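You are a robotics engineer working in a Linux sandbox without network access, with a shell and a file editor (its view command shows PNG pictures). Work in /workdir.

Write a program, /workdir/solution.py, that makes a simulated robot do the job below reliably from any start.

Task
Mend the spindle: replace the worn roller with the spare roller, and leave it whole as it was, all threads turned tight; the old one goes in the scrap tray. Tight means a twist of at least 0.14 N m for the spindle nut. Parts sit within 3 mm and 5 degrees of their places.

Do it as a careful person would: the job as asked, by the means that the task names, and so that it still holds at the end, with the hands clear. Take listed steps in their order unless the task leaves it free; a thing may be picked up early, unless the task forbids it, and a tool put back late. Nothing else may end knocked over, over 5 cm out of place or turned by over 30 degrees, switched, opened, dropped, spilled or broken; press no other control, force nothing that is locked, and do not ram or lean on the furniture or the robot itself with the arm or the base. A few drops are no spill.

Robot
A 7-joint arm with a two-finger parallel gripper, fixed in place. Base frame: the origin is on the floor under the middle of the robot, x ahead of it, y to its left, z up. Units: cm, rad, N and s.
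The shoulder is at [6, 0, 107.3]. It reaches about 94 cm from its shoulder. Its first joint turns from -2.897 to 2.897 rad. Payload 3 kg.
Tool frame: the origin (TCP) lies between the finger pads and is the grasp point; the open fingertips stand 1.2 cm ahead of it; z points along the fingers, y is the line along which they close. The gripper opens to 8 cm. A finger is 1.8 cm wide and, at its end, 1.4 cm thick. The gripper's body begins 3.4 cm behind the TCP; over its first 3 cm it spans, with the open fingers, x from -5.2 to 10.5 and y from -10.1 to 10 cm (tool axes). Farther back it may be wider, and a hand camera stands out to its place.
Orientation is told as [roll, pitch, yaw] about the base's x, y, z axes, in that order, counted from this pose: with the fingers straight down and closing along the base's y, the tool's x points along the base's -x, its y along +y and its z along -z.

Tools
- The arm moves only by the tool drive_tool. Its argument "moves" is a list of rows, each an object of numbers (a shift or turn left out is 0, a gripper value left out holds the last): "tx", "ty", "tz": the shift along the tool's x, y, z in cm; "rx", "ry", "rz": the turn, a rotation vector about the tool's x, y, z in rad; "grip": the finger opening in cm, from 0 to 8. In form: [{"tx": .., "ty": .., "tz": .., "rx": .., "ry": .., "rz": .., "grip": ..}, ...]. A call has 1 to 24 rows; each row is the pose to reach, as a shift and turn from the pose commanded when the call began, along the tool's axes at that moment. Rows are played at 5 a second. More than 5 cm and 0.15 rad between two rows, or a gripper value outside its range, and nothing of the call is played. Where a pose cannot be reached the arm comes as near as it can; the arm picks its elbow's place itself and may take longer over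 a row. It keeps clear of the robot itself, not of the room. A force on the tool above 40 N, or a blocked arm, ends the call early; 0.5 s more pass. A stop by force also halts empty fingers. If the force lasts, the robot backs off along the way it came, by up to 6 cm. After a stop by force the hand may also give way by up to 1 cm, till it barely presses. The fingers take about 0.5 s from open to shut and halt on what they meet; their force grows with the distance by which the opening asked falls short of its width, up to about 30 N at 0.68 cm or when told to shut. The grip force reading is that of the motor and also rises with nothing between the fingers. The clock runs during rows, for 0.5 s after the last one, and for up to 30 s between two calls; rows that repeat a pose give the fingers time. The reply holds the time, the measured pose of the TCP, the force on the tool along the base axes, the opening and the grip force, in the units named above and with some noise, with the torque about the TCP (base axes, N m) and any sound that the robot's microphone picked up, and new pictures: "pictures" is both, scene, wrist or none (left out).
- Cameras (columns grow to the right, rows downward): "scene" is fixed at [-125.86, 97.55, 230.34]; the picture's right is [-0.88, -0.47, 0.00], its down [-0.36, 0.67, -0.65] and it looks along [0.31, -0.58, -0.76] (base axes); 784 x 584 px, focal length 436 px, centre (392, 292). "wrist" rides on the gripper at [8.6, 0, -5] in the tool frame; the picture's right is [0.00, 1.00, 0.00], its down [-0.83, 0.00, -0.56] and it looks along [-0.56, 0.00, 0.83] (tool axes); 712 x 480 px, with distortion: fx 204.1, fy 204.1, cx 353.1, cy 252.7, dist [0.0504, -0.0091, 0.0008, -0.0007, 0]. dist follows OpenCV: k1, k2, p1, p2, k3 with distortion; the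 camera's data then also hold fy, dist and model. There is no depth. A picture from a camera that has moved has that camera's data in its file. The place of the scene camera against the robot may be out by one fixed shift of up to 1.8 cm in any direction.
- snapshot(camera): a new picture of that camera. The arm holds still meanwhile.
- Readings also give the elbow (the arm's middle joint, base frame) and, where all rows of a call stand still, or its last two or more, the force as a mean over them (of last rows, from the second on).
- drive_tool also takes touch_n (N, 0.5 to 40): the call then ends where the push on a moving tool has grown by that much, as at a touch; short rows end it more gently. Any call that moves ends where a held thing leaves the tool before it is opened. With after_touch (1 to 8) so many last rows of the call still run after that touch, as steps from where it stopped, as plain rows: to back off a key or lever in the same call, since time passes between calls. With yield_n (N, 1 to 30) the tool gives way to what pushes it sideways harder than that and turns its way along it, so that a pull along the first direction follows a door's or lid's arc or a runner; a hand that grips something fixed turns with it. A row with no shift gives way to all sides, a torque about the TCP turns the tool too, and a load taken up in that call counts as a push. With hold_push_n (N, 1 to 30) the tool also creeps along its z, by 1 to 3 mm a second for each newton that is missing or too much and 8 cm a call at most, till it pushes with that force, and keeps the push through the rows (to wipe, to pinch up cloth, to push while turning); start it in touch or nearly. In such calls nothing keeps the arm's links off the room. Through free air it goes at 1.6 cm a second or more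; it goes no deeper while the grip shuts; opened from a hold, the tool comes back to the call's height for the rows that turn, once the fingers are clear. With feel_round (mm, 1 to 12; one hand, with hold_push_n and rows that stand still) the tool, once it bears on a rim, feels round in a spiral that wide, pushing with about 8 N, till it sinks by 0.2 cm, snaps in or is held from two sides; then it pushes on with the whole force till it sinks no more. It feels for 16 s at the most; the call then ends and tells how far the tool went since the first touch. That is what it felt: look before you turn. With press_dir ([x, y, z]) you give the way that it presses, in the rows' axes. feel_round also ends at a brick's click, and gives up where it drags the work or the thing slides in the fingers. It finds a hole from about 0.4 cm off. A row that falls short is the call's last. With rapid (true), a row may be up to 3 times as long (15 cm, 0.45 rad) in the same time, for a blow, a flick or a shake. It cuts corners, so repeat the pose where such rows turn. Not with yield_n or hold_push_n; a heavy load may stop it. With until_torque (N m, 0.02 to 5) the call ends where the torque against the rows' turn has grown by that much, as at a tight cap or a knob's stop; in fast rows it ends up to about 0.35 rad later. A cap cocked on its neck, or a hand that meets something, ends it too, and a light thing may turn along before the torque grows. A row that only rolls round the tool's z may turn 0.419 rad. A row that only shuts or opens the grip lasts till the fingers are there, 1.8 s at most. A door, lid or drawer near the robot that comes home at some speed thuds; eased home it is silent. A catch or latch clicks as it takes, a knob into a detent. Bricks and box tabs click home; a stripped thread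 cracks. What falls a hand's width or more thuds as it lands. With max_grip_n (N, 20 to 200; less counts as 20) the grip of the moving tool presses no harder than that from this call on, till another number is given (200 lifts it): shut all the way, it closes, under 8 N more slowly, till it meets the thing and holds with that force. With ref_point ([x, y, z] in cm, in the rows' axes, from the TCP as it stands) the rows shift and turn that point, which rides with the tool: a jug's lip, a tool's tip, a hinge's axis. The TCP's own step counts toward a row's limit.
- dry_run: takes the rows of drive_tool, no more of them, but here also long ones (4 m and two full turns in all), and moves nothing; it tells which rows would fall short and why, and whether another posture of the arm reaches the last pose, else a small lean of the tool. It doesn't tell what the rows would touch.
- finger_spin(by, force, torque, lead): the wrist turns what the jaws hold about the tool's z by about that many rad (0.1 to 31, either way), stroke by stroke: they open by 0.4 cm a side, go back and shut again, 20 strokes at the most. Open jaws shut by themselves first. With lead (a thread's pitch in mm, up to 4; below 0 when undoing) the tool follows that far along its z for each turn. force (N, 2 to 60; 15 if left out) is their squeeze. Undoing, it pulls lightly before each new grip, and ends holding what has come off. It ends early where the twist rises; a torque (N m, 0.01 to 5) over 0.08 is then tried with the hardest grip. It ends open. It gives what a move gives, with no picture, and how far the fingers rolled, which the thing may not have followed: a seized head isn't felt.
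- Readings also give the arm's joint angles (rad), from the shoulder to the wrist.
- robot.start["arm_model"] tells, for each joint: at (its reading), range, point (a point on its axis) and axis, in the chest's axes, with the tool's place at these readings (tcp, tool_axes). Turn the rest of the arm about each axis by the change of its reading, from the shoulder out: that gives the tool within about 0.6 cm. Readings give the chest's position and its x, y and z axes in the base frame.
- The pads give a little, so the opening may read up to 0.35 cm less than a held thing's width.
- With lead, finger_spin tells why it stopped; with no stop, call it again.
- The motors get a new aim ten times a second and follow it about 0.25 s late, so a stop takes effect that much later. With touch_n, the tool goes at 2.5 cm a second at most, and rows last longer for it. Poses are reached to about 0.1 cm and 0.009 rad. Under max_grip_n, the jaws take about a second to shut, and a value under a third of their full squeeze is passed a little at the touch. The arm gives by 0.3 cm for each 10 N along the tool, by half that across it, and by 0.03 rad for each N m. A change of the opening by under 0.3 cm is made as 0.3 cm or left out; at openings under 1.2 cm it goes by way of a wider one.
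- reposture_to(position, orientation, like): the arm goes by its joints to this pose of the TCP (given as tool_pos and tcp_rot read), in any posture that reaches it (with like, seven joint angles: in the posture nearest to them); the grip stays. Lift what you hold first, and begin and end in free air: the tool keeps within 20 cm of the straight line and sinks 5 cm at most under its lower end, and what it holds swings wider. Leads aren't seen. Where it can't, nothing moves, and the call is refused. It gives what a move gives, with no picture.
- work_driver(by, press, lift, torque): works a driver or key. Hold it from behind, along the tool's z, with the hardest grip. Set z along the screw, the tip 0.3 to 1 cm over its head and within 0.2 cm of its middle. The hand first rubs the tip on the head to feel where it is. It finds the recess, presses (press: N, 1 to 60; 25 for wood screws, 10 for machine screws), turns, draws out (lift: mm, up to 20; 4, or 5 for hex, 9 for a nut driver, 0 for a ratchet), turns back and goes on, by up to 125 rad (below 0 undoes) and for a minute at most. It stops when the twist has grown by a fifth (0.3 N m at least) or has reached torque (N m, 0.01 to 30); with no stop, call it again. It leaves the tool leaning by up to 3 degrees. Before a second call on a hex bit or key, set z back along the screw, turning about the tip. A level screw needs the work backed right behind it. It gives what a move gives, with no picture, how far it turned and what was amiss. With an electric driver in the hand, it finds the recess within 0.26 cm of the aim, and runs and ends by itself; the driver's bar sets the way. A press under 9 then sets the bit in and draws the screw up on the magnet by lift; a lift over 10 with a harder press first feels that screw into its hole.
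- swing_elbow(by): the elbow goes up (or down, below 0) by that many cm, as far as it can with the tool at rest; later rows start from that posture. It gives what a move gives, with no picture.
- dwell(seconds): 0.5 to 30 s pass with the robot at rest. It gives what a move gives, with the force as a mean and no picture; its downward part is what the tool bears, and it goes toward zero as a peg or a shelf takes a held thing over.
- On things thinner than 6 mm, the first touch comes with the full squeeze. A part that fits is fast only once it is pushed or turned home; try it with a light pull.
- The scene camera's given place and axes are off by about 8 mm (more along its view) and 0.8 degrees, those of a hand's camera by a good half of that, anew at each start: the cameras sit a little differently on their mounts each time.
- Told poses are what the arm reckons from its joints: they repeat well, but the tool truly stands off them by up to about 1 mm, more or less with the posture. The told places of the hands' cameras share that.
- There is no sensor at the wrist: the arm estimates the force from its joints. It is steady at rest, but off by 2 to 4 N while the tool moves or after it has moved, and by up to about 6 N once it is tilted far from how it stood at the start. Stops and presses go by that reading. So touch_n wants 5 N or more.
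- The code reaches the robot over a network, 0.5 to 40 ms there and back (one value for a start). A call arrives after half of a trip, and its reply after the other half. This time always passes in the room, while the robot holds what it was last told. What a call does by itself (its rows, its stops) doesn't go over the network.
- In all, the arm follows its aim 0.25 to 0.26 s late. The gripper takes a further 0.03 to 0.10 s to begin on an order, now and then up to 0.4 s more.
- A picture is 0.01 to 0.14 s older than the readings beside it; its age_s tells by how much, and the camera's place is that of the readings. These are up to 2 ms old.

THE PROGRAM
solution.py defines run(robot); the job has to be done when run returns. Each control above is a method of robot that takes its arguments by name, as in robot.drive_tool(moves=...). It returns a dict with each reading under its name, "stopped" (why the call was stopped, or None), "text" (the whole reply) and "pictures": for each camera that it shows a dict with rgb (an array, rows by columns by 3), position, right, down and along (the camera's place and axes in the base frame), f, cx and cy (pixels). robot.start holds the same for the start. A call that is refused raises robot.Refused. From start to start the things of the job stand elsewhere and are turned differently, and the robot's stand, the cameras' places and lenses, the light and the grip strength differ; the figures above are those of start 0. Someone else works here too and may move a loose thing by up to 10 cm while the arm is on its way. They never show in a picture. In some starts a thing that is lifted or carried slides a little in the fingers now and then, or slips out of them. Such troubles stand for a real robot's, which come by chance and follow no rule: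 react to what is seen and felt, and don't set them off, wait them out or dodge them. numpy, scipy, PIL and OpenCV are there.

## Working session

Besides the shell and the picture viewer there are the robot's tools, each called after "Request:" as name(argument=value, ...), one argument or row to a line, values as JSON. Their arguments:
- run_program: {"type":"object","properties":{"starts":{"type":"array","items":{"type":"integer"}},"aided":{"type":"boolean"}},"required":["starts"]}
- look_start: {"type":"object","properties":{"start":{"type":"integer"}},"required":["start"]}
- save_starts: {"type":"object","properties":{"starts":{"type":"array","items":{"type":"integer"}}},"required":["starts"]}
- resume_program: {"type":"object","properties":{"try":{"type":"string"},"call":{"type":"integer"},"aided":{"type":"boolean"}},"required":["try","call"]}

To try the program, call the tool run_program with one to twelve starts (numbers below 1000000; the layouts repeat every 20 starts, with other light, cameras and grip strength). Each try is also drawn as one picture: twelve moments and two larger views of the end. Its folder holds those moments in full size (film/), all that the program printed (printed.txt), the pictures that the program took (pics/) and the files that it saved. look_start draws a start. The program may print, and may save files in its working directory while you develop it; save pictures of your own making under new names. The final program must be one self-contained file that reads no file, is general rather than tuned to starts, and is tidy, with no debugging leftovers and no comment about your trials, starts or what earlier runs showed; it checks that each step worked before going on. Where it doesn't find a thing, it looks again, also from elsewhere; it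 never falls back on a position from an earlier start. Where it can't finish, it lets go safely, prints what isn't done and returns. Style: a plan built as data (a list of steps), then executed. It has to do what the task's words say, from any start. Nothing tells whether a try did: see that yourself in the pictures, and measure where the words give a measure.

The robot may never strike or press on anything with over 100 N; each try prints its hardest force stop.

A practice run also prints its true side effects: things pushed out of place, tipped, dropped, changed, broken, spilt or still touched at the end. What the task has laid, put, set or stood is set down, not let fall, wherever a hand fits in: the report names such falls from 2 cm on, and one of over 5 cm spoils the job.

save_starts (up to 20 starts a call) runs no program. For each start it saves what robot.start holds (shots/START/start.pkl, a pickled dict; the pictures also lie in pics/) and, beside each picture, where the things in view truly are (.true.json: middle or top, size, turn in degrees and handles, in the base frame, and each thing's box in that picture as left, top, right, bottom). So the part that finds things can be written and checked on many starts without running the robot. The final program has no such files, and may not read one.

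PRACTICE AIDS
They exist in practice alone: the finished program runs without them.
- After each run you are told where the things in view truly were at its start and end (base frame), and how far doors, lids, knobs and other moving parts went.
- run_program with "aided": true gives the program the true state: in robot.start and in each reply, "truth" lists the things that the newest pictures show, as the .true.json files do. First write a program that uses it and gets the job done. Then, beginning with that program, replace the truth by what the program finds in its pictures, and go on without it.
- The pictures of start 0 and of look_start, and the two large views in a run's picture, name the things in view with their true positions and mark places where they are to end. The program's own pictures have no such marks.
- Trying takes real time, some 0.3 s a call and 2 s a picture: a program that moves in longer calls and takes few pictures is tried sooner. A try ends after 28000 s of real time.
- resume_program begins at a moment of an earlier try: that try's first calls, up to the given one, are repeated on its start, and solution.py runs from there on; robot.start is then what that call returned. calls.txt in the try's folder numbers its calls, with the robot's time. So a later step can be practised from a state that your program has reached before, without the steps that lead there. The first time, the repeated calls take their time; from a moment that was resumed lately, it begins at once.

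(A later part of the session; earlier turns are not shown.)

Request:
run_program(
  starts=[0,1,7,8,9,12,13,14,15,18],
  aided=true,
)

```text
start 0: the program ran to its end; ended at 982 s after 354 calls; force stops 0; side effects: none; picture: runs/018_start0/film.png
truly, at the start (base frame, cm): rubber roller middle [42.6, 35.5, 79.3], turned -45.0 degrees; nylon spacer middle [42.6, 35.5, 81.6], turned -45.0 degrees; spare roller middle [51.5, 26.6, 75.7], turned -125.0 degrees; nylon spacer middle [42.6, 35.5, 86.2], turned -45.0 degrees; rubber roller middle [42.6, 35.5, 88.5], turned -45.0 degrees; steel collar middle [42.6, 35.5, 90.7], turned -45.0 degrees; bronze bush middle [42.6, 35.5, 91.8], turned -45.0 degrees; spindle nut middle [42.6, 35.5, 93.1], turned -45.0 degrees; worn roller middle [42.6, 35.5, 83.9], turned -45.0 degrees; scrap tray top [32.0, 46.1, 74.4], turned -45.0 degrees; jotter middle [59.5, 3.7, 74.8], turned -42.0 degrees
truly, at the end (base frame, cm): rubber roller middle [42.6, 35.5, 79.3], turned -45.0 degrees; spare roller middle [42.5, 35.5, 83.9], turned 118.0 degrees; rubber roller middle [42.6, 35.5, 88.5], turned -45.0 degrees; steel collar middle [42.6, 35.5, 90.7], turned -46.0 degrees; bronze bush middle [42.6, 35.5, 91.8], turned -38.0 degrees; spindle nut middle [42.6, 35.5, 93.1], turned 98.0 degrees; worn roller middle [31.4, 45.6, 76.1], turned -33.0 degrees; scrap tray top [31.9, 46.1, 74.4], turned -45.0 degrees; scrap tray middle [31.9, 46.1, 75.5], turned -45.0 degrees
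truly, parts that move: brown mailer left inner wall turns from 90 (shut) to 0 (open) degrees: 0 at the start, 0 to 0 on the way, 0 at the end; brown mailer left outer wall turns from 90 (shut) to 0 (open) degrees: -0 at the start, -0 to -0 on the way, -0 at the end; brown mailer left back ear turns from 90 (shut) to 0 (open) degrees: 0 at the start, 0 to 0 on the way, 0 at the end; brown mailer left lid wing turns from 90 (shut) to 0 (open) degrees: 0 at the start, 0 to 0 on the way, 0 at the end; brown mailer left front ear turns from 90 (shut) to 0 (open) degrees: -0 at the start, -0 to -0 on the way, -0 at the end; brown mailer left wall top turns from 90 (shut) to 0 (open) degrees: 0 at the start, 0 to 0 on the way, 0 at the end
solution.py:951: RuntimeWarning: invalid value encountered in arccos
  note('choose', name, least, best[0], self.chain.wound(*best[:2]), np.arccos(-best[1][2,2]), best[2:])
The spindle is mended.

start 1: the program ran to its end; ended at 912 s after 346 calls; force stops 0; side effects: none; picture: runs/018_start1/film.png
truly, at the start (base frame, cm): rubber roller middle [14.3, 56.7, 79.3], turned -45.0 degrees; nylon spacer middle [14.3, 56.7, 81.6], turned -45.0 degrees; spare roller middle [33.4, 38.1, 75.7], turned 23.0 degrees; nylon spacer middle [14.3, 56.7, 86.2], turned -45.0 degrees; rubber roller middle [14.3, 56.7, 88.5], turned -45.0 degrees; steel collar middle [14.3, 56.7, 90.7], turned -45.0 degrees; bronze bush middle [14.3, 56.7, 91.8], turned -45.0 degrees; spindle nut middle [14.3, 56.7, 93.1], turned -45.0 degrees; worn roller middle [14.3, 56.7, 83.9], turned -45.0 degrees; scrap tray top [3.7, 67.3, 74.4], turned -45.0 degrees; diary middle [39.6, 33.2, 74.8], turned -47.0 degrees; jotter middle [31.3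, 24.9, 74.8], turned -42.0 degrees
truly, at the end (base frame, cm): rubber roller middle [14.3, 56.7, 79.3], turned -45.0 degrees; nylon spacer middle [14.3, 56.7, 81.6], turned -45.0 degrees; spare roller middle [14.2, 56.7, 83.9], turned 46.0 degrees; nylon spacer middle [14.3, 56.7, 86.2], turned -46.0 degrees; rubber roller middle [14.3, 56.7, 88.5], turned -53.0 degrees; steel collar middle [14.3, 56.7, 90.7], turned -47.0 degrees; bronze bush middle [14.3, 56.7, 91.8], turned -46.0 degrees; spindle nut middle [14.3, 56.7, 93.1], turned -64.0 degrees; worn roller middle [3.4, 67.3, 76.1], turned -35.0 degrees; scrap tray top [3.7, 67.4, 74.4], turned -45.0 degrees; scrap tray middle [3.7, 67.4, 75.5], turned -45.0 degrees
truly, parts that move: brown mailer left inner wall turns from 90 (shut) to 0 (open) degrees: 0 at the start, 0 to 0 on the way, 0 at the end; brown mailer left wall top turns from 90 (shut) to 0 (open) degrees: 0 at the start, 0 to 0 on the way, 0 at the end; brown mailer left outer wall turns from 90 (shut) to 0 (open) degrees: -0 at the start, -0 to -0 on the way, -0 at the end; brown mailer left back ear turns from 90 (shut) to 0 (open) degrees: 0 at the start, 0 to 0 on the way, 0 at the end
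The spindle is mended.

start 7: the program ran to its end; ended at 2082 s after 583 calls; force stops 0; side effects: none; picture: runs/018_start7/film.png
truly, at the start (base frame, cm): rubber roller middle [53.2, -60.3, 79.3], turned -135.0 degrees; nylon spacer middle [53.2, -60.3, 81.6], turned -135.0 degrees; spare roller middle [45.8, -55.4, 75.7], turned -160.0 degrees; nylon spacer middle [53.2, -60.3, 86.2], turned -135.0 degrees; rubber roller middle [53.2, -60.3, 88.5], turned -135.0 degrees; steel collar middle [53.2, -60.3, 90.7], turned -135.0 degrees; bronze bush middle [53.2, -60.3, 91.8], turned -135.0 degrees; spindle nut middle [53.2, -60.3, 93.1], turned -135.0 degrees; worn roller middle [53.2, -60.3, 83.9], turned -135.0 degrees; scrap tray top [63.8, -49.7, 74.4], turned -135.0 degrees
truly, at the end (base frame, cm): rubber roller middle [53.2, -60.3, 79.3], turned -135.0 degrees; spare roller middle [53.2, -60.2, 83.9], turned -163.0 degrees; rubber roller middle [53.2, -60.3, 88.5], turned -134.0 degrees; steel collar middle [53.2, -60.2, 90.7], turned -136.0 degrees; bronze bush middle [53.2, -60.2, 91.8], turned -135.0 degrees; spindle nut middle [53.2, -60.3, 93.1], turned -84.0 degrees; worn roller middle [63.6, -49.5, 76.1], turned -99.0 degrees; scrap tray top [63.8, -49.7, 74.4], turned -135.0 degrees; scrap tray middle [63.8, -49.7, 75.5], turned -135.0 degrees
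truly, parts that move: brown mailer left inner wall turns from 90 (shut) to 0 (open) degrees: 0 at the start, 0 to 0 on the way, 0 at the end; brown mailer left back ear turns from 90 (shut) to 0 (open) degrees: 0 at the start, 0 to 0 on the way, 0 at the end; brown mailer left wall top turns from 90 (shut) to 0 (open) degrees: 0 at the start, 0 to 0 on the way, 0 at the end; brown mailer left outer wall turns from 90 (shut) to 0 (open) degrees: -0 at the start, -0 to -0 on the way, -0 at the end; brown mailer left front ear turns from 90 (shut) to 0 (open) degrees: -0 at the start, -0 to -0 on the way, -0 at the end; brown mailer left lid wing turns from 90 (shut) to 0 (open) degrees: 0 at the start, 0 to 0 on the way, 0 at the end
The spindle is mended.

start 8: the program ran to its end; ended at 940 s after 338 calls; force stops 0; side effects: none; picture: runs/018_start8/film.png
truly, at the start (base frame, cm): rubber roller middle [49.6, -56.7, 79.3], turned -135.0 degrees; spare roller middle [25.7, -57.7, 75.7], turned -150.0 degrees; rubber roller middle [49.6, -56.7, 88.5], turned -135.0 degrees; steel collar middle [49.6, -56.7, 90.7], turned -135.0 degrees; bronze bush middle [49.6, -56.7, 91.8], turned -135.0 degrees; spindle nut middle [49.6, -56.7, 93.1], turned -135.0 degrees; worn roller middle [49.6, -56.7, 83.9], turned -135.0 degrees; scrap tray top [60.2, -46.1, 74.4], turned -135.0 degrees
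truly, at the end (base frame, cm): rubber roller middle [49.6, -56.7, 79.3], turned -135.0 degrees; spare roller middle [49.6, -56.7, 83.9], turned -142.0 degrees; rubber roller middle [49.6, -56.7, 88.5], turned -135.0 degrees; steel collar middle [49.6, -56.7, 90.7], turned -143.0 degrees; bronze bush middle [49.6, -56.7, 91.8], turned -135.0 degrees; spindle nut middle [49.6, -56.7, 93.1], turned 9.0 degrees; worn roller middle [60.1, -46.1, 76.1], turned -111.0 degrees; scrap tray top [60.3, -46.1, 74.4], turned -135.0 degrees; scrap tray middle [60.3, -46.1, 75.5], turned -135.0 degrees
truly, parts that move: brown mailer left inner wall turns from 90 (shut) to 0 (open) degrees: 0 at the start, 0 to 0 on the way, 0 at the end; brown mailer left wall top turns from 90 (shut) to 0 (open) degrees: 0 at the start, 0 to 0 on the way, 0 at the end; brown mailer left outer wall turns from 90 (shut) to 0 (open) degrees: -0 at the start, -0 to -0 on the way, -0 at the end; brown mailer left front ear turns from 90 (shut) to 0 (open) degrees: -0 at the start, -0 to -0 on the way, -0 at the end; brown mailer left back ear turns from 90 (shut) to 0 (open) degrees: 0 at the start, 0 to 0 on the way, 0 at the end
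The spindle is mended.

start 9: the program ran to its end; ended at 957 s after 335 calls; force stops 0; side effects: none; picture: runs/018_start9/film.png
truly, at the start (base frame, cm): rubber roller middle [20.0, 70.2, 79.3], turned 0.0 degrees; spare roller middle [10.7, 70.9, 75.7], turned -131.0 degrees; rubber roller middle [20.0, 70.2, 88.5], turned 0.0 degrees; spindle nut middle [20.0, 70.2, 93.1], turned 0.0 degrees; worn roller middle [20.0, 70.2, 83.9], turned 0.0 degrees; scrap tray top [21.8, 59.9, 74.4], turned -88.0 degrees
truly, at the end (base frame, cm): rubber roller middle [20.0, 70.2, 79.3], turned 1.0 degrees; spare roller middle [20.0, 70.2, 83.9], turned -138.0 degrees; rubber roller middle [20.0, 70.2, 88.5], turned 1.0 degrees; steel collar middle [20.0, 70.2, 90.7], turned 0.0 degrees; bronze bush middle [20.1, 70.2, 91.8], turned -4.0 degrees; spindle nut middle [20.0, 70.2, 93.1], turned -4.0 degrees; worn roller middle [21.4, 59.7, 76.1], turned 9.0 degrees; scrap tray top [21.8, 59.9, 74.4], turned -88.0 degrees; scrap tray middle [21.8, 59.9, 75.5], turned -88.0 degrees
truly, parts that move: brown mailer left inner wall turns from 90 (shut) to 0 (open) degrees: 0 at the start, 0 to 0 on the way, 0 at the end; brown mailer left wall top turns from 90 (shut) to 0 (open) degrees: 0 at the start, 0 to 0 on the way, 0 at the end; brown mailer left outer wall turns from 90 (shut) to 0 (open) degrees: -0 at the start, -0 to -0 on the way, -0 at the end; brown mailer left front ear turns from 90 (shut) to 0 (open) degrees: -0 at the start, -0 to -0 on the way, -0 at the end; brown mailer left back ear turns from 90 (shut) to 0 (open) degrees: 0 at the start, 0 to 0 on the way, 0 at the end
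The spindle is mended.

start 12: the program ran to its end; ended at 973 s after 374 calls; force stops 0; side effects: none; picture: runs/018_start12/film.png
truly, at the start (base frame, cm): rubber roller middle [70.2, 0.0, 79.3], turned -90.0 degrees; spare roller middle [60.7, -14.9, 75.7], turned -131.0 degrees; nylon spacer middle [70.2, 0.0, 86.2], turned -90.0 degrees; rubber roller middle [70.2, 0.0, 88.5], turned -90.0 degrees; worn roller middle [70.2, 0.0, 83.9], turned -90.0 degrees; scrap tray top [75.8, -10.0, 74.4], turned 33.0 degrees
truly, at the end (base frame, cm): rubber roller middle [70.2, 0.0, 79.3], turned -90.0 degrees; spare roller middle [70.2, 0.0, 83.9], turned -133.0 degrees; rubber roller middle [70.2, 0.1, 88.5], turned -89.0 degrees; steel collar middle [70.2, 0.1, 90.7], turned -129.0 degrees; spindle nut middle [70.2, 0.0, 93.1], turned 112.0 degrees; worn roller middle [75.9, -10.0, 76.1], turned 79.0 degrees; scrap tray top [75.8, -10.0, 74.4], turned 33.0 degrees; scrap tray middle [75.8, -10.0, 75.5], turned 33.0 degrees; leaflet middle [104.0, -19.3, 87.3], turned -81.0 degrees
truly, parts that move: brown mailer left inner wall turns from 90 (shut) to 0 (open) degrees: 0 at the start, 0 to 0 on the way, 0 at the end; brown mailer left outer wall turns from 90 (shut) to 0 (open) degrees: -0 at the start, -0 to -0 on the way, -0 at the end; brown mailer left wall top turns from 90 (shut) to 0 (open) degrees: 0 at the start, 0 to 0 on the way, 0 at the end; brown mailer left front ear turns from 90 (shut) to 0 (open) degrees: -0 at the start, -0 to -0 on the way, -0 at the end; brown mailer left back ear turns from 90 (shut) to 0 (open) degrees: 0 at the start, 0 to 0 on the way, 0 at the end
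The spindle is mended.

start 13: the program ran to its end; ended at 874 s after 341 calls; force stops 0; side effects: none; picture: runs/018_start13/film.png
truly, at the start (base frame, cm): rubber roller middle [60.2, 50.0, 79.3], turned -90.0 degrees; nylon spacer middle [60.2, 50.0, 81.6], turned -90.0 degrees; spare roller middle [50.4, 36.0, 75.7], turned 131.0 degrees; nylon spacer middle [60.2, 50.0, 86.2], turned -90.0 degrees; rubber roller middle [60.2, 50.0, 88.5], turned -90.0 degrees; steel collar middle [60.2, 50.0, 90.7], turned -90.0 degrees; bronze bush middle [60.2, 50.0, 91.8], turned -90.0 degrees; spindle nut middle [60.2, 50.0, 93.1], turned -90.0 degrees; worn roller middle [60.2, 50.0, 83.9], turned -90.0 degrees; scrap tray top [60.2, 65.0, 74.4], turned -90.0 degrees; brown mailer left front ear middle [47.6, -2.4, 74.1], turned to -0.0 degrees (shut 90.0, open 0.0); jotter middle [49.7, 15.5, 74.8], turned -87.0 degrees; brown mailer left wall top middle [56.6, 2.2, 74.1], turned to 0.0 degrees (shut 90.0, open 0.0); brown mailer left outer wall middle [56.7, -1.4, 74.1], turned to -0.0 degrees (shut 90.0, open 0.0); brown mailer front wall middle [47.5, -14.5, 74.1], turned to 0.0 degrees (shut 90.0, open 0.0); brown mailer left inner wall middle [56.6, 5.7, 74.1], turned to 0.0 degrees (shut 90.0, open 0.0)
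truly, at the end (base frame, cm): rubber roller middle [60.2, 50.0, 79.3], turned -90.0 degrees; spare roller middle [60.2, 50.0, 83.9], turned 135.0 degrees; rubber roller middle [60.2, 50.0, 88.5], turned -91.0 degrees; steel collar middle [60.2, 50.0, 90.7], turned -89.0 degrees; bronze bush middle [60.2, 50.1, 91.8], turned -85.0 degrees; spindle nut middle [60.2, 50.0, 93.1], turned -99.0 degrees; worn roller middle [60.3, 65.0, 76.1], turned -60.0 degrees; scrap tray top [60.2, 65.1, 74.4], turned -90.0 degrees; scrap tray middle [60.2, 65.1, 75.5], turned -90.0 degrees
truly, parts that move: brown mailer left front ear turns from 90 (shut) to 0 (open) degrees: -0 at the start, -0 to -0 on the way, -0 at the end; brown mailer left wall top turns from 90 (shut) to 0 (open) degrees: 0 at the start, 0 to 0 on the way, 0 at the end; brown mailer left outer wall turns from 90 (shut) to 0 (open) degrees: -0 at the start, -0 to -0 on the way, -0 at the end; brown mailer front wall turns from 90 (shut) to 0 (open) degrees: 0 at the start, 0 to 0 on the way, 0 at the end; brown mailer left inner wall turns from 90 (shut) to 0 (open) degrees: 0 at the start, 0 to 0 on the way, 0 at the end; brown mailer left back ear turns from 90 (shut) to 0 (open) degrees: 0 at the start, 0 to 0 on the way, 0 at the end; brown mailer left lid wing turns from 90 (shut) to 0 (open) degrees: 0 at the start, 0 to 0 on the way, 0 at the end
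The spindle is mended.

start 14: the program ran to its end; ended at 863 s after 336 calls; force stops 0; side effects: none; picture: runs/018_start14/film.png
truly, at the start (base frame, cm): rubber roller middle [53.2, 46.1, 79.3], turned -45.0 degrees; nylon spacer middle [53.2, 46.1, 81.6], turned -45.0 degrees; spare roller middle [37.4, 41.0, 75.7], turned -55.0 degrees; nylon spacer middle [53.2, 46.1, 86.2], turned -45.0 degrees; rubber roller middle [53.2, 46.1, 88.5], turned -45.0 degrees; steel collar middle [53.2, 46.1, 90.7], turned -45.0 degrees; bronze bush middle [53.2, 46.1, 91.8], turned -45.0 degrees; spindle nut middle [53.2, 46.1, 93.1], turned -45.0 degrees; worn roller middle [53.2, 46.1, 83.9], turned -45.0 degrees; scrap tray top [42.6, 56.7, 74.4], turned -45.0 degrees
truly, at the end (base frame, cm): rubber roller middle [53.2, 46.1, 79.3], turned -45.0 degrees; spare roller middle [53.2, 46.1, 83.9], turned -63.0 degrees; rubber roller middle [53.2, 46.1, 88.5], turned -45.0 degrees; steel collar middle [53.2, 46.1, 90.7], turned -47.0 degrees; bronze bush middle [53.2, 46.1, 91.8], turned -37.0 degrees; spindle nut middle [53.2, 46.1, 93.1], turned -22.0 degrees; worn roller middle [42.5, 56.7, 76.1], turned -21.0 degrees; scrap tray top [42.6, 56.7, 74.4], turned -45.0 degrees; scrap tray middle [42.6, 56.7, 75.5], turned -45.0 degrees; leaflet middle [71.5, 57.9, 87.3], turned -47.0 degrees
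truly, parts that move: brown mailer left inner wall turns from 90 (shut) to 0 (open) degrees: 0 at the start, 0 to 0 on the way, 0 at the end; brown mailer left outer wall turns from 90 (shut) to 0 (open) degrees: -0 at the start, -0 to -0 on the way, -0 at the end; brown mailer left back ear turns from 90 (shut) to 0 (open) degrees: 0 at the start, 0 to 0 on the way, 0 at the end
The spindle is mended.

start 15: the program ran to its end; ended at 905 s after 323 calls; force stops 0; side effects: none; picture: runs/018_start15/film.png
truly, at the start (base frame, cm): rubber roller middle [75.2, -5.0, 79.3], turned -90.0 degrees; spare roller middle [76.6, -27.7, 75.7], turned -154.0 degrees; nylon spacer middle [75.2, -5.0, 86.2], turned -90.0 degrees; rubber roller middle [75.2, -5.0, 88.5], turned -90.0 degrees; steel collar middle [75.2, -5.0, 90.7], turned -90.0 degrees; bronze bush middle [75.2, -5.0, 91.8], turned -90.0 degrees; spindle nut middle [75.2, -5.0, 93.1], turned -90.0 degrees; worn roller middle [75.2, -5.0, 83.9], turned -90.0 degrees; scrap tray top [75.2, 10.0, 74.4], turned -90.0 degrees
truly, at the end (base frame, cm): rubber roller middle [75.2, -5.0, 79.3], turned -90.0 degrees; spare roller middle [75.2, -5.0, 83.9], turned -155.0 degrees; rubber roller middle [75.2, -5.0, 88.5], turned -90.0 degrees; steel collar middle [75.2, -5.0, 90.7], turned -90.0 degrees; bronze bush middle [75.2, -5.0, 91.8], turned -88.0 degrees; spindle nut middle [75.2, -5.0, 93.1], turned -92.0 degrees; worn roller middle [75.3, 9.9, 76.1], turned -68.0 degrees; scrap tray top [75.2, 10.0, 74.4], turned -90.0 degrees; scrap tray middle [75.2, 10.0, 75.5], turned -90.0 degrees
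truly, parts that move: brown mailer left inner wall turns from 90 (shut) to 0 (open) degrees: 0 at the start, 0 to 0 on the way, 0 at the end; brown mailer left wall top turns from 90 (shut) to 0 (open) degrees: 0 at the start, 0 to 0 on the way, 0 at the end; brown mailer left outer wall turns from 90 (shut) to 0 (open) degrees: -0 at the start, -0 to -0 on the way, -0 at the end; brown mailer left back ear turns from 90 (shut) to 0 (open) degrees: 0 at the start, 0 to 0 on the way, 0 at the end; brown mailer left front ear turns from 90 (shut) to 0 (open) degrees: -0 at the start, -0 to -0 on the way, -0 at the end
The spindle is mended.

start 18: the program ran to its end; ended at 907 s after 350 calls; force stops 0; side effects: none; picture: runs/018_start18/film.png
truly, at the start (base frame, cm): rubber roller middle [25.0, 65.2, 79.3], turned 0.0 degrees; spare roller middle [34.7, 66.5, 75.7], turned 11.0 degrees; rubber roller middle [25.0, 65.2, 88.5], turned 0.0 degrees; steel collar middle [25.0, 65.2, 90.7], turned 0.0 degrees; bronze bush middle [25.0, 65.2, 91.8], turned 0.0 degrees; spindle nut middle [25.0, 65.2, 93.1], turned 0.0 degrees; worn roller middle [25.0, 65.2, 83.9], turned 0.0 degrees; scrap tray top [29.3, 53.3, 74.4], turned 79.0 degrees
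truly, at the end (base frame, cm): rubber roller middle [25.0, 65.2, 79.3], turned 0.0 degrees; spare roller middle [25.0, 65.2, 83.9], turned -148.0 degrees; rubber roller middle [25.0, 65.2, 88.5], turned 0.0 degrees; steel collar middle [25.0, 65.2, 90.7], turned 0.0 degrees; bronze bush middle [25.0, 65.2, 91.8], turned -11.0 degrees; spindle nut middle [25.0, 65.2, 93.1], turned -2.0 degrees; worn roller middle [29.3, 53.2, 76.1], turned 4.0 degrees; scrap tray top [29.3, 53.3, 74.4], turned 79.0 degrees; scrap tray middle [29.3, 53.3, 75.5], turned 79.0 degrees
truly, parts that move: brown mailer left inner wall turns from 90 (shut) to 0 (open) degrees: 0 at the start, 0 to 0 on the way, 0 at the end; brown mailer left wall top turns from 90 (shut) to 0 (open) degrees: 0 at the start, 0 to 0 on the way, 0 at the end
The spindle is mended.
```

```bash
cd /workdir; sed -n 300,335p dev/f_job.py; cat dev/b_view.py dev/c_fit.py dev/z_debug.py dev/build.sh dev/x.sh dev/util.py
```

```text
        self.descend(pos + 0.6 * UP)
        arm.settle(pos, rot)
        if name == "nut":
            self.unscrew()
        else:
            self.close_on(name, GRIPS[name][0], scene.parts[name].foot[2] < scene.top[2] + SHAFT_SHOULDER + 0.1)
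        if arm.set_height(self.cruise_height(arm.aim_rot), step=0.5, touch=20.0):
            raise Trouble(f"the {name} sticks on the shaft")

    def grips(self, name):
        """Ways to grip a loose part: cost, the tool's pose, the tilt to set it down, and whether it suits."""
        place, shape = self.scene.parts[name], SHAPES[name]
        if not place.upright:
            middle, along = self.scene.middle(name), np.arctan2(place.axis[1], place.axis[0])
            for tilt, heading, end in grid([TILTS[0], -0.2, 0.0, 0.4, SLANT], [along, along + np.pi], [1, -1]):
                rot = attitude(heading, tilt)
                wanted = tilt + np.arctan2(end * place.axis @ compass(heading), end * place.axis[2])
                for depth in (1.75, 2.2):
                    yield (8 * abs(wanted - np.clip(wanted, *TILTS)) + 10 * (depth - 1.75) + abs(tilt),
                           middle - rot[:, 2] * max(depth - shape.radius, 0.0), rot, np.clip(wanted, *TILTS), False)
            return
        kinds = [(0, *GRIPS[name], pad_point(GRIPS[name][0]))]
        kinds += [(7 + 10 * higher, tilt, max(shape.height - 1.5, 0.25) + higher,
                   FINGERTIP if shape.height > 2 else pad_point(tilt))
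                  for tilt in (SLANT, 0.4, 0.0, TILTS[0]) for higher in (0.0, 0.4)]
        for cost, tilt, lift, offset in kinds:
            attitudes = self.attitudes(place.foot, tilt, 0.1)
            if place.heading is not None:
                attitudes.append((-2, attitude(place.heading, tilt)))
            for more, rot in attitudes:
                yield cost + more, place.foot + lift * UP - rot @ offset, rot, tilt, cost == 0 and place.axis[2] > 0.999

    def pick(self, name):
        """Takes a part from the bench, after a look from high up and one from close by."""
        arm, scene = self.arm, self.scene
        self.travel(*self.choose(name, self.grips(name))[:2], grip=opening_for(name))


# -------------------------------------------------------------------------------- the pictures

def told_pose(picture):
    axes = np.column_stack([picture["right"], picture["down"], picture["along"]])
    return np.array(picture["position"], float), Rotation.from_matrix(axes).as_matrix()


class View:
    """A picture of the hand camera.

    `mount` holds the shift and turn that correct the camera's told pose, and `tool` the tool's pose
    in the told camera frame.
    """

    def __init__(self, picture, mount, tool, opening):
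        self.told_pos, self.told_rot = told_pose(picture)
        self.tool_pos, self.tool_rot = self.told_pos + self.told_rot @ tool[0], self.told_rot @ tool[1]
        self.opening = opening
        self.focal = np.array([picture["f"], picture.get("fy", picture["f"])])
        self.centre = np.array([picture["cx"], picture["cy"]]) - 0.5
        self.lens = np.array(picture.get("dist", np.zeros(5)), float)
        self.rgb = np.asarray(picture["rgb"])[..., :3].astype(np.float32)
        self.log = np.log(self.rgb + 0.2 * np.median(self.rgb) + 4).astype(np.float32)
        self.grey = np.median(self.log, axis=(0, 1))
        smooth = cv2.GaussianBlur(self.log, (0, 0), 0.7)
        self.slope = [cv2.Scharr(smooth, -1, 1 - i, i) / 32 for i in (0, 1)]
        self.set_mount(mount)

    def set_mount(self, mount):
        self.mount = mount
        self.pos = self.told_pos + self.told_rot @ mount[:3]
        self.rot = self.told_rot @ turn(mount[3:])

    def project(self, points):
        local = (points - self.pos) @ self.rot
        x, y = np.moveaxis(local[..., :2] / np.maximum(local[..., 2:], 1e-3), -1, 0)
        k1, k2, p1, p2, k3 = self.lens
        r2 = np.minimum(x * x + y * y, 4.5)
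        gain = 1 + r2 * (k1 + r2 * (k2 + r2 * k3))
        return np.stack([x * gain + 2 * p1 * x * y + p2 * (r2 + 2 * x * x),
                         y * gain + 2 * p2 * x * y + p1 * (r2 + 2 * y * y)], -1) * self.focal + self.centre

    def rays(self, pixels):
        matrix = np.array([[self.focal[0], 0, self.centre[0]], [0, self.focal[1], self.centre[1]], [0, 0, 1]])
        flat = cv2.undistortPoints(np.asarray(pixels, float).reshape(-1, 1, 2), matrix, self.lens)[:, 0]
        rays = np.column_stack([flat, np.ones(len(flat))]) @ self.rot.T
        return rays / np.linalg.norm(rays, axis=1, keepdims=True)

    def inside(self, pixels, border=3):
        size = np.array(self.rgb.shape[1::-1])
        return np.all((pixels > border) & (pixels < size - 1 - border), axis=-1)

    def hidden(self, points):
        """Whether the fingers or the palm stand between the camera and these points."""
        eye = (self.pos - self.tool_pos) @ self.tool_rot
        sight = (points - self.tool_pos) @ self.tool_rot - eye
        share = (1.05 - eye[0]) / np.minimum(sight[..., 0], -1e-3)
        y, z = np.abs(eye[1] + share * sight[..., 1]), eye[2] + share * sight[..., 2]
        inner = self.opening / 2 - 0.1 - (self.opening / 2) * 0.2 * (share < 0.8)
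        finger = (y > inner) & (y < self.opening / 2 + 1.7 + np.maximum(-z, 0) * 1.2) & (z < 1.45)
        return (share < 1) & (finger | (z < -2.8))

    @staticmethod
    def sample(image, pixels):
        flat = np.clip(pixels, -9, 9999).reshape(-1, 2).astype(np.float32)
        padded = np.vstack([flat, np.zeros((-len(flat) % 1024, 2), np.float32)]).reshape(-1, 1024, 2)
        values = cv2.remap(image, padded, None, cv2.INTER_CUBIC, borderMode=cv2.BORDER_REPLICATE)
        return values.reshape(-1, *image.shape[2:])[:len(flat)].reshape(*pixels.shape[:-1], *image.shape[2:])

    def colour(self, points):
        return self.sample(self.log, self.project(points))


def outline(view, shape, feet, axis):
    """Points, tangents and shares of the edges that a part shows, for many feet at once."""
    feet, length = feet + shape.neck * axis, shape.height - shape.neck
    eye = view.pos - feet
    rise = np.sum(eye * axis, -1, keepdims=True)
    near = eye - rise * axis
    away = np.linalg.norm(near, axis=-1, keepdims=True) + 1e-6
    near = near / away
    side = np.cross(axis, near)
    limb = np.arccos(np.minimum(shape.radius / away, 1.0))
    one = np.ones_like(limb)
    top, base = rise > length, rise < 0
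    whole, half = np.arange(-11.5, 12) / 12, np.arange(-4.5, 5) / 5
    arcs = [(shape.radius, length * ~base, np.where(top | base, np.pi, limb) * whole, 1.0),
            (shape.bore, length * ~base, np.pi * (top | base) * whole[::2], 2.0),
            (shape.radius, length * base, limb * half, 0.7)]
    points, tangents = [], []
    for radius, height, angles, share in arcs:
        cos, sin = np.cos(angles)[..., None], np.sin(angles)[..., None]
        points.append((feet + height * axis)[:, None] + radius * (cos * near[:, None] + sin * side[:, None]))
        tangents.append(share * radius * (angles[:, 1] - angles[:, 0])[:, None, None]
                        * (cos * side[:, None] - sin * near[:, None]))
    for sign in (-1, 1):
        rim = feet + shape.radius * (np.cos(limb) * near + sign * np.sin(limb) * side)
        points.append(rim[:, None] + (np.arange(0.5, 5) / 5 * length)[:, None] * (one * axis)[:, None])
        tangents.append(np.repeat(((limb > 0) * axis)[:, None] * length / 5, 5, axis=1))
    return np.concatenate(points, 1), np.concatenate(tangents, 1)


def edge_score(view, shape, feet, axis=UP, all_round=False):
    """How well the picture's edges run along a part's outline: about 0 for none, 1 for all.

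    With `all_round`, the direction that fits worst counts for half, so that no straight edge passes.
    """
    points, tangents = outline(view, shape, feet, axis)
    pixels = view.project(points)
    along = (view.project(points + 0.01 * tangents) - pixels) * 100
    length = np.linalg.norm(along, axis=-1)
    along /= length[..., None] + 1e-9
    gx, gy = (view.sample(slope, pixels) for slope in view.slope)
    across = np.linalg.norm(gx * along[..., 1:] - gy * along[..., :1], axis=-1)
    astray = np.linalg.norm(gx * along[..., :1] + gy * along[..., 1:], axis=-1)
    strength = (across - astray) / (across + astray + 0.12)
    weight = length * view.inside(pixels) * ~view.hidden(points)
    found, wanted = 1.2 * weight * strength, weight + 0.2 * length + 1e-9
    score = found.sum(1) / wanted.sum(1)
    if not all_round:
        return score
    shares = np.square(np.square(along @ np.array([[1, 0.71, 0, -0.71], [0, 0.71, 1, 0.71]])))
    worst = np.min(np.einsum("ij,ijk->ik", found, shares) / (np.einsum("ij,ijk->ik", wanted, shares) + 1e-9), 1)
    return (score + worst) / 2


def climb(score, start, ways, reach, step, finest=0.01):
    """The best point on a grid round `start`, refined on finer and finer grids."""
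    ways = np.atleast_2d(ways)
    while True:
        points = start + grid(*[span(r, step) for r in np.broadcast_to(reach, len(ways))]) @ ways
        scores = np.concatenate([score(points[i:i + 4000]) for i in range(0, len(points), 4000)])
        start = points[np.argmax(scores)]
        if step <= finest:
            return start, scores.max()
        reach, step = 1.5 * step, step / 2


# ---- development only
import pickle, traceback, time
LOG=[]; NOTES=open('notes.txt','w'); JOB=[None]; CALLS=[0]
def _fmt(x):
    if isinstance(x,(float,np.floating)): return f'{x:.3f}'
    if isinstance(x,(np.ndarray,list)) and len(x) and isinstance(x[0],(float,np.floating)): return '['+' '.join(f'{v:.2f}' for v in x)+']'
    return str(x)
def note(*a):
    t=JOB[0].arm.reply['time'] if JOB[0] else 0
    NOTES.write(f'c{CALLS[0]} p{len(LOG)-1} t{t:.0f} '+' '.join(map(_fmt,a))+'\n'); NOTES.flush()
def _look(self):
    o=self.robot.snapshot(camera='wrist'); CALLS[0]+=1; picture=o['pictures']['wrist']; p=dict(picture); p['rgb']=cv2.imencode('.png',p['rgb'])[1]
    LOG.append(dict(tag=traceback.extract_stack()[-2].name,pic=p,pos=self.arm.pos,rot=self.arm.rot,joints=self.arm.joints,opening=self.arm.opening,truth=o.get('truth'),mount=self.mount,tool=self.tool,held=self.held,
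        parts=self.scene and {k:(v.site,v.foot,v.axis) for k,v in self.scene.parts.items()},top=self.scene and self.scene.top, tray=self.scene and (self.scene.tray,self.scene.tray_yaw),leaflet=self.scene and self.scene.leaflet))
    return View(picture,self.mount,self.tool,self.arm.opening)
Job.look=_look
_init=Job.__init__
def _i(self,robot): _init(self,robot); JOB[0]=self
Job.__init__=_i
_call=Arm.call
def _c(self,control,**k):
    t=_call(self,control,**k); CALLS[0]+=1
    if 'heard' in t or 'sound' in t or (self.reply['stopped'] and 'as much as was asked' not in self.reply['stopped']): note('EVENT',control,self.reply['stopped'],self.pos,[l for l in t.split('\n') if 'heard' in l or 'sound' in l])
    return t
Arm.call=_c
_run=run
def run(robot):
    try: _run(robot)
    finally: pickle.dump(dict(log=LOG,start={k:v for k,v in robot.start.items() if k!='pictures'}),open('log.pkl','wb'))
#!/bin/bash
cd /workdir; cat dev/[a-f]_*.py dev/z_debug.py $@ > solution.py; python3 -m py_compile solution.py
#!/bin/bash
# run a dev script with the library in front of it
cd /workdir; cat dev/[a-f]_*.py dev/util.py - > /tmp/x_$$.py; python3 /tmp/x_$$.py "$@"
import pickle,glob,sys,json,time
np.set_printoptions(suppress=True,precision=3,linewidth=200)
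def mkview(e,mount=np.zeros(6)):
    p=dict(e['pic']); p['rgb']=cv2.imdecode(p['rgb'],-1); a,b=told_pose(p); return View(p,mount,e.get('tool') or ((e['pos']-a)@b,b.T@e['rot']),e['opening'])
def load(d): return pickle.load(open(d+'/log.pkl','rb'))
def crop(v,P,half=40,size=160,pts=None,text=None):
    c=v.project(np.array(P)); s=size/(2*half)
    M=np.array([[s,0,size/2-s*c[0]],[0,s,size/2-s*c[1]]])
    im=cv2.warpAffine(v.rgb[:,:,::-1].astype(np.uint8),M,(size,size),flags=cv2.INTER_CUBIC)
    if pts is not None:
        for q in (v.project(pts).reshape(-1,2)-c)*s+size/2:
            x,y=np.round(q).astype(int)
            if 0<=x<size and 0<=y<size: im[y,x]=(0,255,0)
    if text: cv2.putText(im,text,(2,11),0,0.38,(0,255,255),1)
    return im
def sheet(ims,cols,path='/tmp/m.png'):
    ims=list(ims)
    while len(ims)%cols: ims.append(np.zeros_like(ims[0]))
    cv2.imwrite(path,np.vstack([np.hstack(ims[i:i+cols]) for i in range(0,len(ims),cols)]))
def note(*a): pass
NAMES={'nut':'spindle nut','bush':'bronze bush','collar':'steel collar','upper roller':'rubber roller','spacer':'nylon spacer','worn roller':'worn roller','spare roller':'spare roller'}
def true_of(e,name,near):
    c=[t for t in e['truth'] or [] if t['name']==NAMES[name] and 'centre' in t]
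    return min(c,key=lambda t:np.linalg.norm(np.array(t['centre'])-near)) if c else None
def overlay(v,shape,foot,axis,half=50,size=260,text=None):
    P=outline(v,shape,foot[None],axis)[0][0]; h=v.hidden(P); c=foot+axis*shape.height*0.6
    im=crop(v,c,half,size,None,text); s=size/(2*half)
    for q,hh in zip((v.project(P)-v.project(c))*s+size/2,h):
        cv2.circle(im,tuple(np.round(q).astype(int).tolist()),1,(0,0,255) if hh else (0,255,0),-1)
    return im
def mkscene(e):
    s=Scene.__new__(Scene); s.top=e['top']; s.base=s.top+BENCH*UP; s.tray,s.tray_yaw=e['tray']; s.leaflet=e['leaflet']
    s.parts={k:Place(*v) for k,v in e['parts'].items()}; return s

def fullscene(log,e):
    vs=[mkview(x,e['mount']) for x in log if x['parts'] is None]
    s=Scene(vs,e['top'],np.arctan2(e['top'][1],e['top'][0]-6)); s.tray,s.tray_yaw=e['tray']
    s.parts={k:Place(*v) for k,v in e['parts'].items()}; return s
```

```bash
cd /workdir; cat dev/d_find.py dev/e_scene.py
```

```text
def brightness(colour):
    return colour.mean(-1)


def warmth(colour):
    return (colour[..., 0] + colour[..., 1]) / 2 - colour[..., 2]


def redness(colour):
    return colour[..., 0] - (colour[..., 1] + colour[..., 2]) / 2


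def spindle_score(view, tops):
    """How much the picture looks like the whole spindle, with its nut's top at these points."""
    near = (view.pos - tops) * [1, 1, 0]
    near /= np.linalg.norm(near, axis=1, keepdims=True) + 1e-6
    side = np.cross(UP, near)
    places = np.array([(0.9, 0, -0.3), (1.6, 0, -5.5), (1.6, 0, -10.2), (1.6, 0, -14.7), (3.2, 0, -19.3),
                       (0, 3.2, -5.3), (0, -3.2, -5.3), (0, 3.2, 0), (0, -3.2, 0)])
    points = tops[:, None] + places[:, :1] * near[:, None] + places[:, 1:2] * side[:, None] + places[:, 2:] * UP
    pixels = view.project(points)
    nut, upper, worn, lower, plate, left, right, *beside = view.sample(view.log, pixels).swapaxes(0, 1)
    cues = [(warmth(nut) - np.maximum(*map(warmth, beside))) / 0.4,
            (np.minimum(brightness(left), brightness(right)) - brightness(upper)) / 0.4,
            brightness(worn - upper) / 0.4, brightness(worn - lower) / 0.4,
            (plate[:, 2] - plate[:, 0] - worn[:, 2] + worn[:, 0]) / 0.25]
    cues = np.tanh(cues)
    seen = view.inside(pixels[:, :5]).all(1) & ~view.hidden(points[:, :5]).any(1)
    return seen * ((cues.mean(0) + cues.min(0)) / 2 - 0.25)


def find_spindle(views, shoulder):
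    """The likeliest place of the nut's top, and the number of pictures that agree on it."""
    tops = grid(span(90, 0.8), span(90, 0.8), [0.0])
    tops = tops[(apart(tops, 0 * UP) > 35) & (apart(tops, 0 * UP) < 90)] + level(shoulder, 0)

    def score(points):
        return sum(spindle_score(view, points) for view in views)

    found = []
    for z in np.arange(78, 106, 1.5):
        scores = score(tops + z * UP)
        found.append((scores.max(), tops[np.argmax(scores)] + z * UP))
    found.sort(key=lambda item: -item[0])
    top, _ = max((climb(score, top, np.eye(3), 1.5, 0.3, 0.3) for _, top in found[:5]), key=lambda item: item[1])
    return top, sum(spindle_score(view, top[None])[0] > 0.25 for view in views)


def calibrate(views, top, reach):
    """The camera's true mount and the nut's top, from the nut's outline in several pictures."""
    nut, mount = SHAPES["nut"], views[0].mount
    for window, loss in ((reach, "soft_l1"), (0.3, "cauchy")):
        marks = []
        for view in views:
            view.set_mount(mount)
            across = np.linalg.svd((top - view.pos)[None])[2][1:]
            foot, score = climb(lambda feet: edge_score(view, nut, feet), top - nut.height * UP,
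                                across, window, 0.07, 0.005)
            if score > 0.25 and view.inside(view.project(foot), 30):
                marks.append((view, view.project(foot + nut.height * UP)))

        def misses(guess):
            for view in views:
                view.set_mount(guess[:6])
            seen = [(view.project(guess[6:]) - pixel) / 0.4 for view, pixel in marks]
            return np.concatenate([*seen, guess[:3] / 0.6, guess[3:6] / 0.012, (guess[6:] - top) / 5])

        fit = least_squares(misses, np.r_[mount, top], loss=loss, x_scale=[1] * 3 + [0.05] * 3 + [1] * 3)
        mount, top = fit.x[:6], fit.x[6:]
    agreeing = np.linalg.norm(misses(fit.x)[:-9].reshape(-1, 2), axis=1) < 4
    return mount, top, int(agreeing.sum())


def agreed_slopes(views, points):
    """The colour gradients that the pictures agree on, for a grid of points in one plane."""
    slopes = []
    for view in views:
        pixels = view.project(points)
        seen = view.inside(pixels) & ~view.hidden(points)
        image = np.where(seen[..., None], view.sample(view.log, pixels), np.nan)
        slopes.append(np.stack(np.gradient(ndimage.gaussian_filter(image, (1, 1, 0)), axis=(0, 1)), -1))
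    slopes = np.ma.masked_invalid(slopes)
    return np.ma.median(slopes, axis=0).filled(0) * (slopes.count(axis=0) >= 3)


def find_leaning(views, centre, offsets, slopes, bearing):
    """The plane (a point, its normal) of the leaflet that leans behind the spindle.

    Its foot is a straight edge on the bench, and the pictures agree on the print that rises from it.
    """
    angles, distances = bearing + span(1.3, 0.015), np.arange(6, 34, 0.5)
    lengths = []
    for angle in angles:
        across, along = np.linalg.norm(slopes @ turn(UP * angle)[:2, :2], axis=-2).T
        lengths.append(np.histogram(offsets @ compass(angle), distances,
                                    weights=np.tanh(np.maximum(across - 3 * along, 0) / 0.03))[0])
    lengths = np.array(lengths)
    peaks = np.argwhere(lengths == ndimage.maximum_filter(lengths, (21, 9)))
    planes = []
    for i, j in sorted(peaks, key=lambda peak: -lengths[tuple(peak)])[:6]:
        foot, along = centre + distances[j] * compass(angles[i]), compass(angles[i] + np.pi / 2)
        up = np.cos(LEAFLET_LEAN) * compass(angles[i]) + np.sin(LEAFLET_LEAN) * UP
        points = foot + span(30, 0.4)[:, None, None] * along + np.arange(6, 22, 0.4)[:, None] * up
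        planes.append((lengths[i, j] * np.mean(agreed_slopes(views, points) ** 2), foot, np.cross(up, along)))
    return max(planes, key=lambda plane: plane[0])[1:]


def find_plate(views, base):
    """The yaw of the spindle's blue plate."""
    corners = grid([-1, 1], [-1, 1], [0])

    def score(yaws):
        turns, total = turn(yaws * UP), 0
        for sign, margin in ((2, [-0.3, -0.3, 0]), (-1, [-0.3, 0.3, 0]), (-1, [0.3, -0.3, 0])):
            points = base + PLATE[2] * UP + np.einsum("nij,kj->nki", turns, corners * (PLATE + margin))
            for view in views:
                colour = view.colour(points) - view.grey
                seen = view.inside(view.project(points)) & ~view.hidden(points)
                total = total + sign * np.sum(seen * np.clip(colour[..., 2] - colour[..., 0], 0, 0.25), 1)
        return total

    return climb(score, np.zeros(1), [1.0], np.pi / 2, 0.02)[0][0]


def tray_score(view, poses, bench):
    """How well a red box at these poses (x, y, 10 * yaw) covers the red in a picture."""
    edge = np.linspace(-0.8, 0.8, 6)
    ring = np.concatenate([grid(edge, [-1, 1]), grid([-1, 1], edge)]) * TRAY[:2]
    outward = np.concatenate([grid(0 * edge, [-1, 1]), grid([-1, 1], 0 * edge)])
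    local = np.array([[np.column_stack([ring + outward * (gap - inset), np.full(len(ring), bench + z)])
                       for inset, z in ((0.0, TRAY[2]), (0.4, 0.0))] for gap in (-0.4, 0.4)])
    points = np.einsum("nij,abcj->nabci", turn(poses[:, 2:] / 10 * UP), local)
    points[..., :2] += poses[:, None, None, None, :2]
    pixels = view.project(points)
    red = np.clip((redness(view.sample(view.log, pixels) - view.grey) - 0.15) / 0.3, 0, 1)
    red = np.where(view.inside(pixels) & ~view.hidden(points), red, 0.5)
    return red[:, 0].min(1).mean(1) - red[:, 1].min(1).mean(1)


def find_tray(views, centre, reach):
    """The middle of the tray's base, its yaw, and how well it fits."""
    spots = centre + grid(span(reach, 1.0), span(reach, 1.0), [1.5])
    disc = grid(span(3.6, 1.8), span(3.6, 1.8), [0.0])
    red = 0
    for view in views:
        points = spots[:, None] + disc
        seen = view.inside(view.project(points)) & ~view.hidden(points)
        red = red + np.sum(seen * (redness(view.colour(points) - view.grey) > 0.3), 1)
    spot = spots[np.argmax(ndimage.uniform_filter(red.reshape(2 * round(reach) + 1, -1).astype(float), 3))]
    pose, score = climb(lambda poses: np.mean([tray_score(view, poses, centre[2]) for view in views], 0),
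                        np.r_[spot[:2], 0.0], np.eye(3), (2.4, 2.4, 16), 0.6, 0.1)
    return level(pose, centre[2]), pose[2] / 10, score


def colour_score(view, shape, feet, axis=UP):
    """Whether a part at these places has its proper colour: from -1 for no to 1 for yes."""
    middle = feet + axis * shape.height / 2
    ring = np.array([compass(angle) for angle in np.arange(12) * np.pi / 6])
    body = view.colour(middle[:, None] + ring * 0.8 * min(shape.radius, 0.55 * shape.height + 0.4))
    around = view.colour(middle[:, None] + ring * (shape.radius + shape.height / 2 + 0.8))
    colour = np.median(body, 1) - np.median(around, 1)
    warm, dark = np.tanh((warmth(colour) - 0.15) / 0.1), np.tanh((-brightness(colour) - 0.25) / 0.2)
    return {"brass": warm, "bronze": warm, "black": np.minimum(dark, -warm), "pale": -warm}[shape.colour]


def part_score(views, shape, feet, axis=UP, all_round=False):
    """How well a part fits at these places; of several pictures, two have to bear it out."""
    scores = [edge_score(view, shape, feet, axis, all_round) + 0.1 * colour_score(view, shape, feet, axis)
              for view in views]
    return np.sort(scores, axis=0)[-2:][0]


# ----------------------------------------------------------------------------------- the bench

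@dataclass(frozen=True)
class Place:
    """Where a part is: "spindle", "bench", "tray", "hand" (then in the tool frame) or "lost"."""
    site: str
    foot: np.ndarray
    axis: np.ndarray
    heading: float = None  # a heading of the hand that is known to have room there
    fell: bool = False  # it was not set down, but found there

    @property
    def upright(self):
        return self.axis[2] > 0.93


def hand_points(opening):
    """Points that fill the fingers, the palm, the camera and the wrist, in the tool frame."""
    half = opening / 2
    boxes = [[(-0.9, 0.9), (half, half + 1.5), (-1, 1.2)], [(-1, 1), (half, half + 2.8), (-3.4, -1)],
             [(-2.1, 2.1), (0, 10.1), (-4.4, -3.4)], [(-3.1, 3.1), (0, 10.1), (-11, -4.45)],
             [(-5.3, -3.5), (0, 2.6), (-10, -4.45)], [(3.5, 11), (0, 2.6), (-11.5, -5)],
             [(8, 11), (0, 2.6), (-5, -4)], [(-5.3, 5.3), (0, 5.3), (-26, -11.5)]]
    points = np.vstack([grid(*[np.linspace(a, b, int((b - a) / 1.4) + 2) for a, b in box]) for box in boxes])
    return np.vstack([points, points * [1, -1, 1]])


class Scene:
    """What is known of the bench and of the things on it."""

    def __init__(self, views, top, bearing):
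        self.top = top
        self.base = top + BENCH * UP
        self.yaw = find_plate(views, self.base)
        self.parts = {name: Place("spindle", self.seat(name), UP) for name in SEATS}
        self.parts["spare roller"] = Place("lost", self.base, UP)
        offsets = grid(span(36, 0.25), span(36, 0.25), [0.0])
        square = (round(len(offsets) ** 0.5),) * 2
        slopes = agreed_slopes(views, (self.base + offsets).reshape(*square, 3))
        self.leaflet = find_leaning(views, self.base, offsets, slopes.reshape(-1, 3, 2), bearing)
        plain = ndimage.distance_transform_edt(np.sqrt(np.sum(slopes ** 2, axis=(2, 3))) < 0.045) * 0.25
        self.spots = (self.base + offsets).reshape(*square, 3)[::6, ::6].reshape(-1, 3)
        self.plain = plain[::6, ::6].ravel()
        self.tray = self.tray_yaw = None

    def seat(self, name):
        return self.top + SEATS[name] * UP

    def middle(self, name):
        return self.parts[name].foot + self.parts[name].axis * SHAPES[name].height / 2

    def loose(self, but):
        return [name for name, place in self.parts.items() if name != but and place.site in ("bench", "tray")]

    def past_tray(self, points):
        if self.tray is None:
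            return np.full(points.shape[:-1], np.inf)
        return past_box(points, self.tray, self.tray_yaw, TRAY)

    def before_leaflet(self, points):
        return (points - self.leaflet[0]) @ self.leaflet[1]

    def floor(self, points, margin=0.0):
        """These points, brought down to the bench, the spindle's plate or the tray's floor."""
        height = np.maximum(TRAY_FLOOR * (self.past_tray(points) < 0),
                            PLATE[2] * (past_box(points, self.base, self.yaw, PLATE) < margin))
        return points * [1, 1, 0] + (self.base[2] + height)[..., None] * UP

    def resting(self, shape, spots, axis):
        """The feet of parts that rest with their middles over these spots."""
        height = shape.radius * apart(axis, 0 * UP) + shape.height / 2 * np.abs(axis[..., 2])
        return self.floor(spots) + height[..., None] * UP - axis * shape.height / 2

    def site_at(self, point):
        return "tray" if self.past_tray(point) < 0 else "bench"

    def gap(self, points, but, radii=0.0):
        """The least distance from points or balls to anything on the bench but one part."""
        if np.any(points[:, 2] - self.floor(points, 0.15)[:, 2] < 0.1):
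            return 0.0
        solids = [(apart(points, self.base) - radius, height) for radius, height in STAND]
        solids += [(past_box(points, self.base, self.yaw, CLAMP), CLAMP[2]),
                   (self.before_leaflet(points), LEAFLET_HEIGHT),
                   (np.abs(self.past_tray(points) + 0.3) - 0.3, TRAY[2])]
        for name, place in self.parts.items():
            if name != but and place.site in ("spindle", "bench", "tray"):
                shape, middle, lean = SHAPES[name], self.middle(name), apart(place.axis, 0 * UP)
                solids.append((apart(points, middle) - np.hypot(shape.radius, lean * shape.height / 2),
                               middle[2] - self.base[2] + max(shape.height / 2, lean * shape.radius)))
        above = points[:, 2] - self.base[2]
        return min((np.hypot(np.maximum(aside, 0), np.maximum(above - height, 0)) - radii).min()
                   for aside, height in solids)

    def in_sight(self, view, points):
        """Whether a picture shows these points, with neither hand nor spindle in the way."""
        sight = view.pos - points
        reach = np.minimum((self.top[2] - points[..., 2]) / sight[..., 2], 1.0)
        share = np.sum((self.top - points)[..., :2] * sight[..., :2], -1) / (apart(sight, 0 * UP) ** 2 + 1e-9)
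        past = apart(points + np.clip(share, 0, reach)[..., None] * sight, self.top) > 2.0
        return past & view.inside(view.project(points), 10) & ~view.hidden(points)

    def spot_tray(self, views, centre, reach):
        tray, yaw, score = find_tray(views, centre, reach)
        if score > 0.3:
            self.tray, self.tray_yaw = tray, yaw
        return score > 0.3

    def spot_part(self, name, views, centre, reach, axes, shunned=()):
        """The best match for a loose part within reach of a point, as (score, place).

        A spot counts for less the farther off it is, and each time it was tried in vain.
        """
        shape = SHAPES[name]
        spots = self.floor(centre + grid(span(reach, 0.2), span(reach, 0.2), [0.0]))
        middles, busy = spots + UP * shape.height * 0.7, []
        for view in views:
            edges = np.linalg.norm([view.sample(slope, view.project(middles)) for slope in view.slope], axis=(0, 2))
            edges = np.minimum(edges, 0.1).reshape(round(len(spots) ** 0.5), -1)
            busy.append(ndimage.gaussian_filter(edges, 4).ravel() * self.in_sight(view, middles))
        busy = np.sort(busy, axis=0)[-2:][0] / (10 + apart(spots, centre))
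        busy *= (self.before_leaflet(spots) > 0) & (past_box(spots, self.base, self.yaw, CLAMP) > 0) \
            & (np.abs(self.past_tray(spots) + 0.2) > 0.5)
        for other in self.loose(name):
            busy *= apart(spots, self.middle(other)) > SHAPES[other].radius + 0.4
        best = np.argsort(-busy)[:10000]
        spots = spots[best[busy[best] > 0]]
        if not len(spots):
            return 0.0, None

        def score(points, axis):
            doubt = 0.004 * apart(points, centre) + sum(0.15 * (apart(points, spot) < 2) for spot in shunned)
            return part_score(views, shape, self.resting(shape, points, axis), axis, all_round=True) - doubt

        found = []
        for axis in axes:
            scores = np.concatenate([score(spots[i:i + 2500], axis) for i in range(0, len(spots), 2500)])
            spot, best = climb(lambda points: score(points, axis), spots[np.argmax(scores)], FLAT, 0.3, 0.1)
            found.append((best, Place(self.site_at(spot), self.resting(shape, spot, axis), axis)))
        return max(found, key=lambda item: item[0])

    def refit(self, name, view, reach):
        """A loose part's outline fitted anew near its known place, as (score, place)."""
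        place, shape = self.parts[name], SHAPES[name]
        axis = UP if place.upright else place.axis
        spot, score = climb(lambda spots: part_score([view], shape, self.resting(shape, spots, axis), axis),
                            self.middle(name), FLAT, reach, 0.08)
        return score, replace(place, foot=self.resting(shape, spot, axis), axis=axis)

    def refit_fallen(self, name, view):
        """As `refit`, for a part that may stand, lie or lean in any way."""
        shape, fits = SHAPES[name], []

        def pose(numbers):
            axis = turn(numbers[..., 2:] @ FLAT)[..., 2]
            return self.resting(shape, numbers[..., :2] @ FLAT, axis), axis

        def score(numbers):
            return part_score([view], shape, *pose(numbers), all_round=True)

        for lean in [0 * UP] + [np.pi / 2 * axis for axis in LYING]:
            fits.append(climb(score, np.r_[self.middle(name)[:2], lean[:2]], np.eye(4)[:2], 1.0, 0.08, 0.04))
        numbers, plain = max(fits, key=lambda fit: fit[1])
        leaning, best = climb(score, numbers, np.eye(4), 0.3, 0.1, 0.025)
        foot, axis = pose(leaning if best > plain + 0.08 or numbers[2:].any() else numbers)
        return best, replace(self.parts[name], site=self.site_at(foot), foot=foot, axis=axis)

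    def parking(self, name):
        """Free spots on the bench, each with a cost: near the spindle but well apart from all else."""
        spots = self.spots
        tall = SHAPES[name].height > 2
        distance = apart(spots, self.base)
        rooms = [(self.plain, 2.0, 4.0), (self.past_tray(spots), 4.0, 8.0 if tall else 6.0),
                 (self.before_leaflet(spots), 3.0, 5.0), (distance, 8.5, 11.0)]
        rooms += [(apart(spots, self.middle(other)), 5.0, 14.0 if tall and other == "spare roller" else
                   9.0 if SHAPES[other].height > 2 or tall else 7.0) for other in self.loose(name)]
        cost = 0.3 * distance + sum(np.maximum(wanted - room, 0) for room, _, wanted in rooms)
        free = np.all([room > least for room, least, _ in rooms], axis=0) & (distance < 22)
        return list(zip(cost[free], spots[free]))
```

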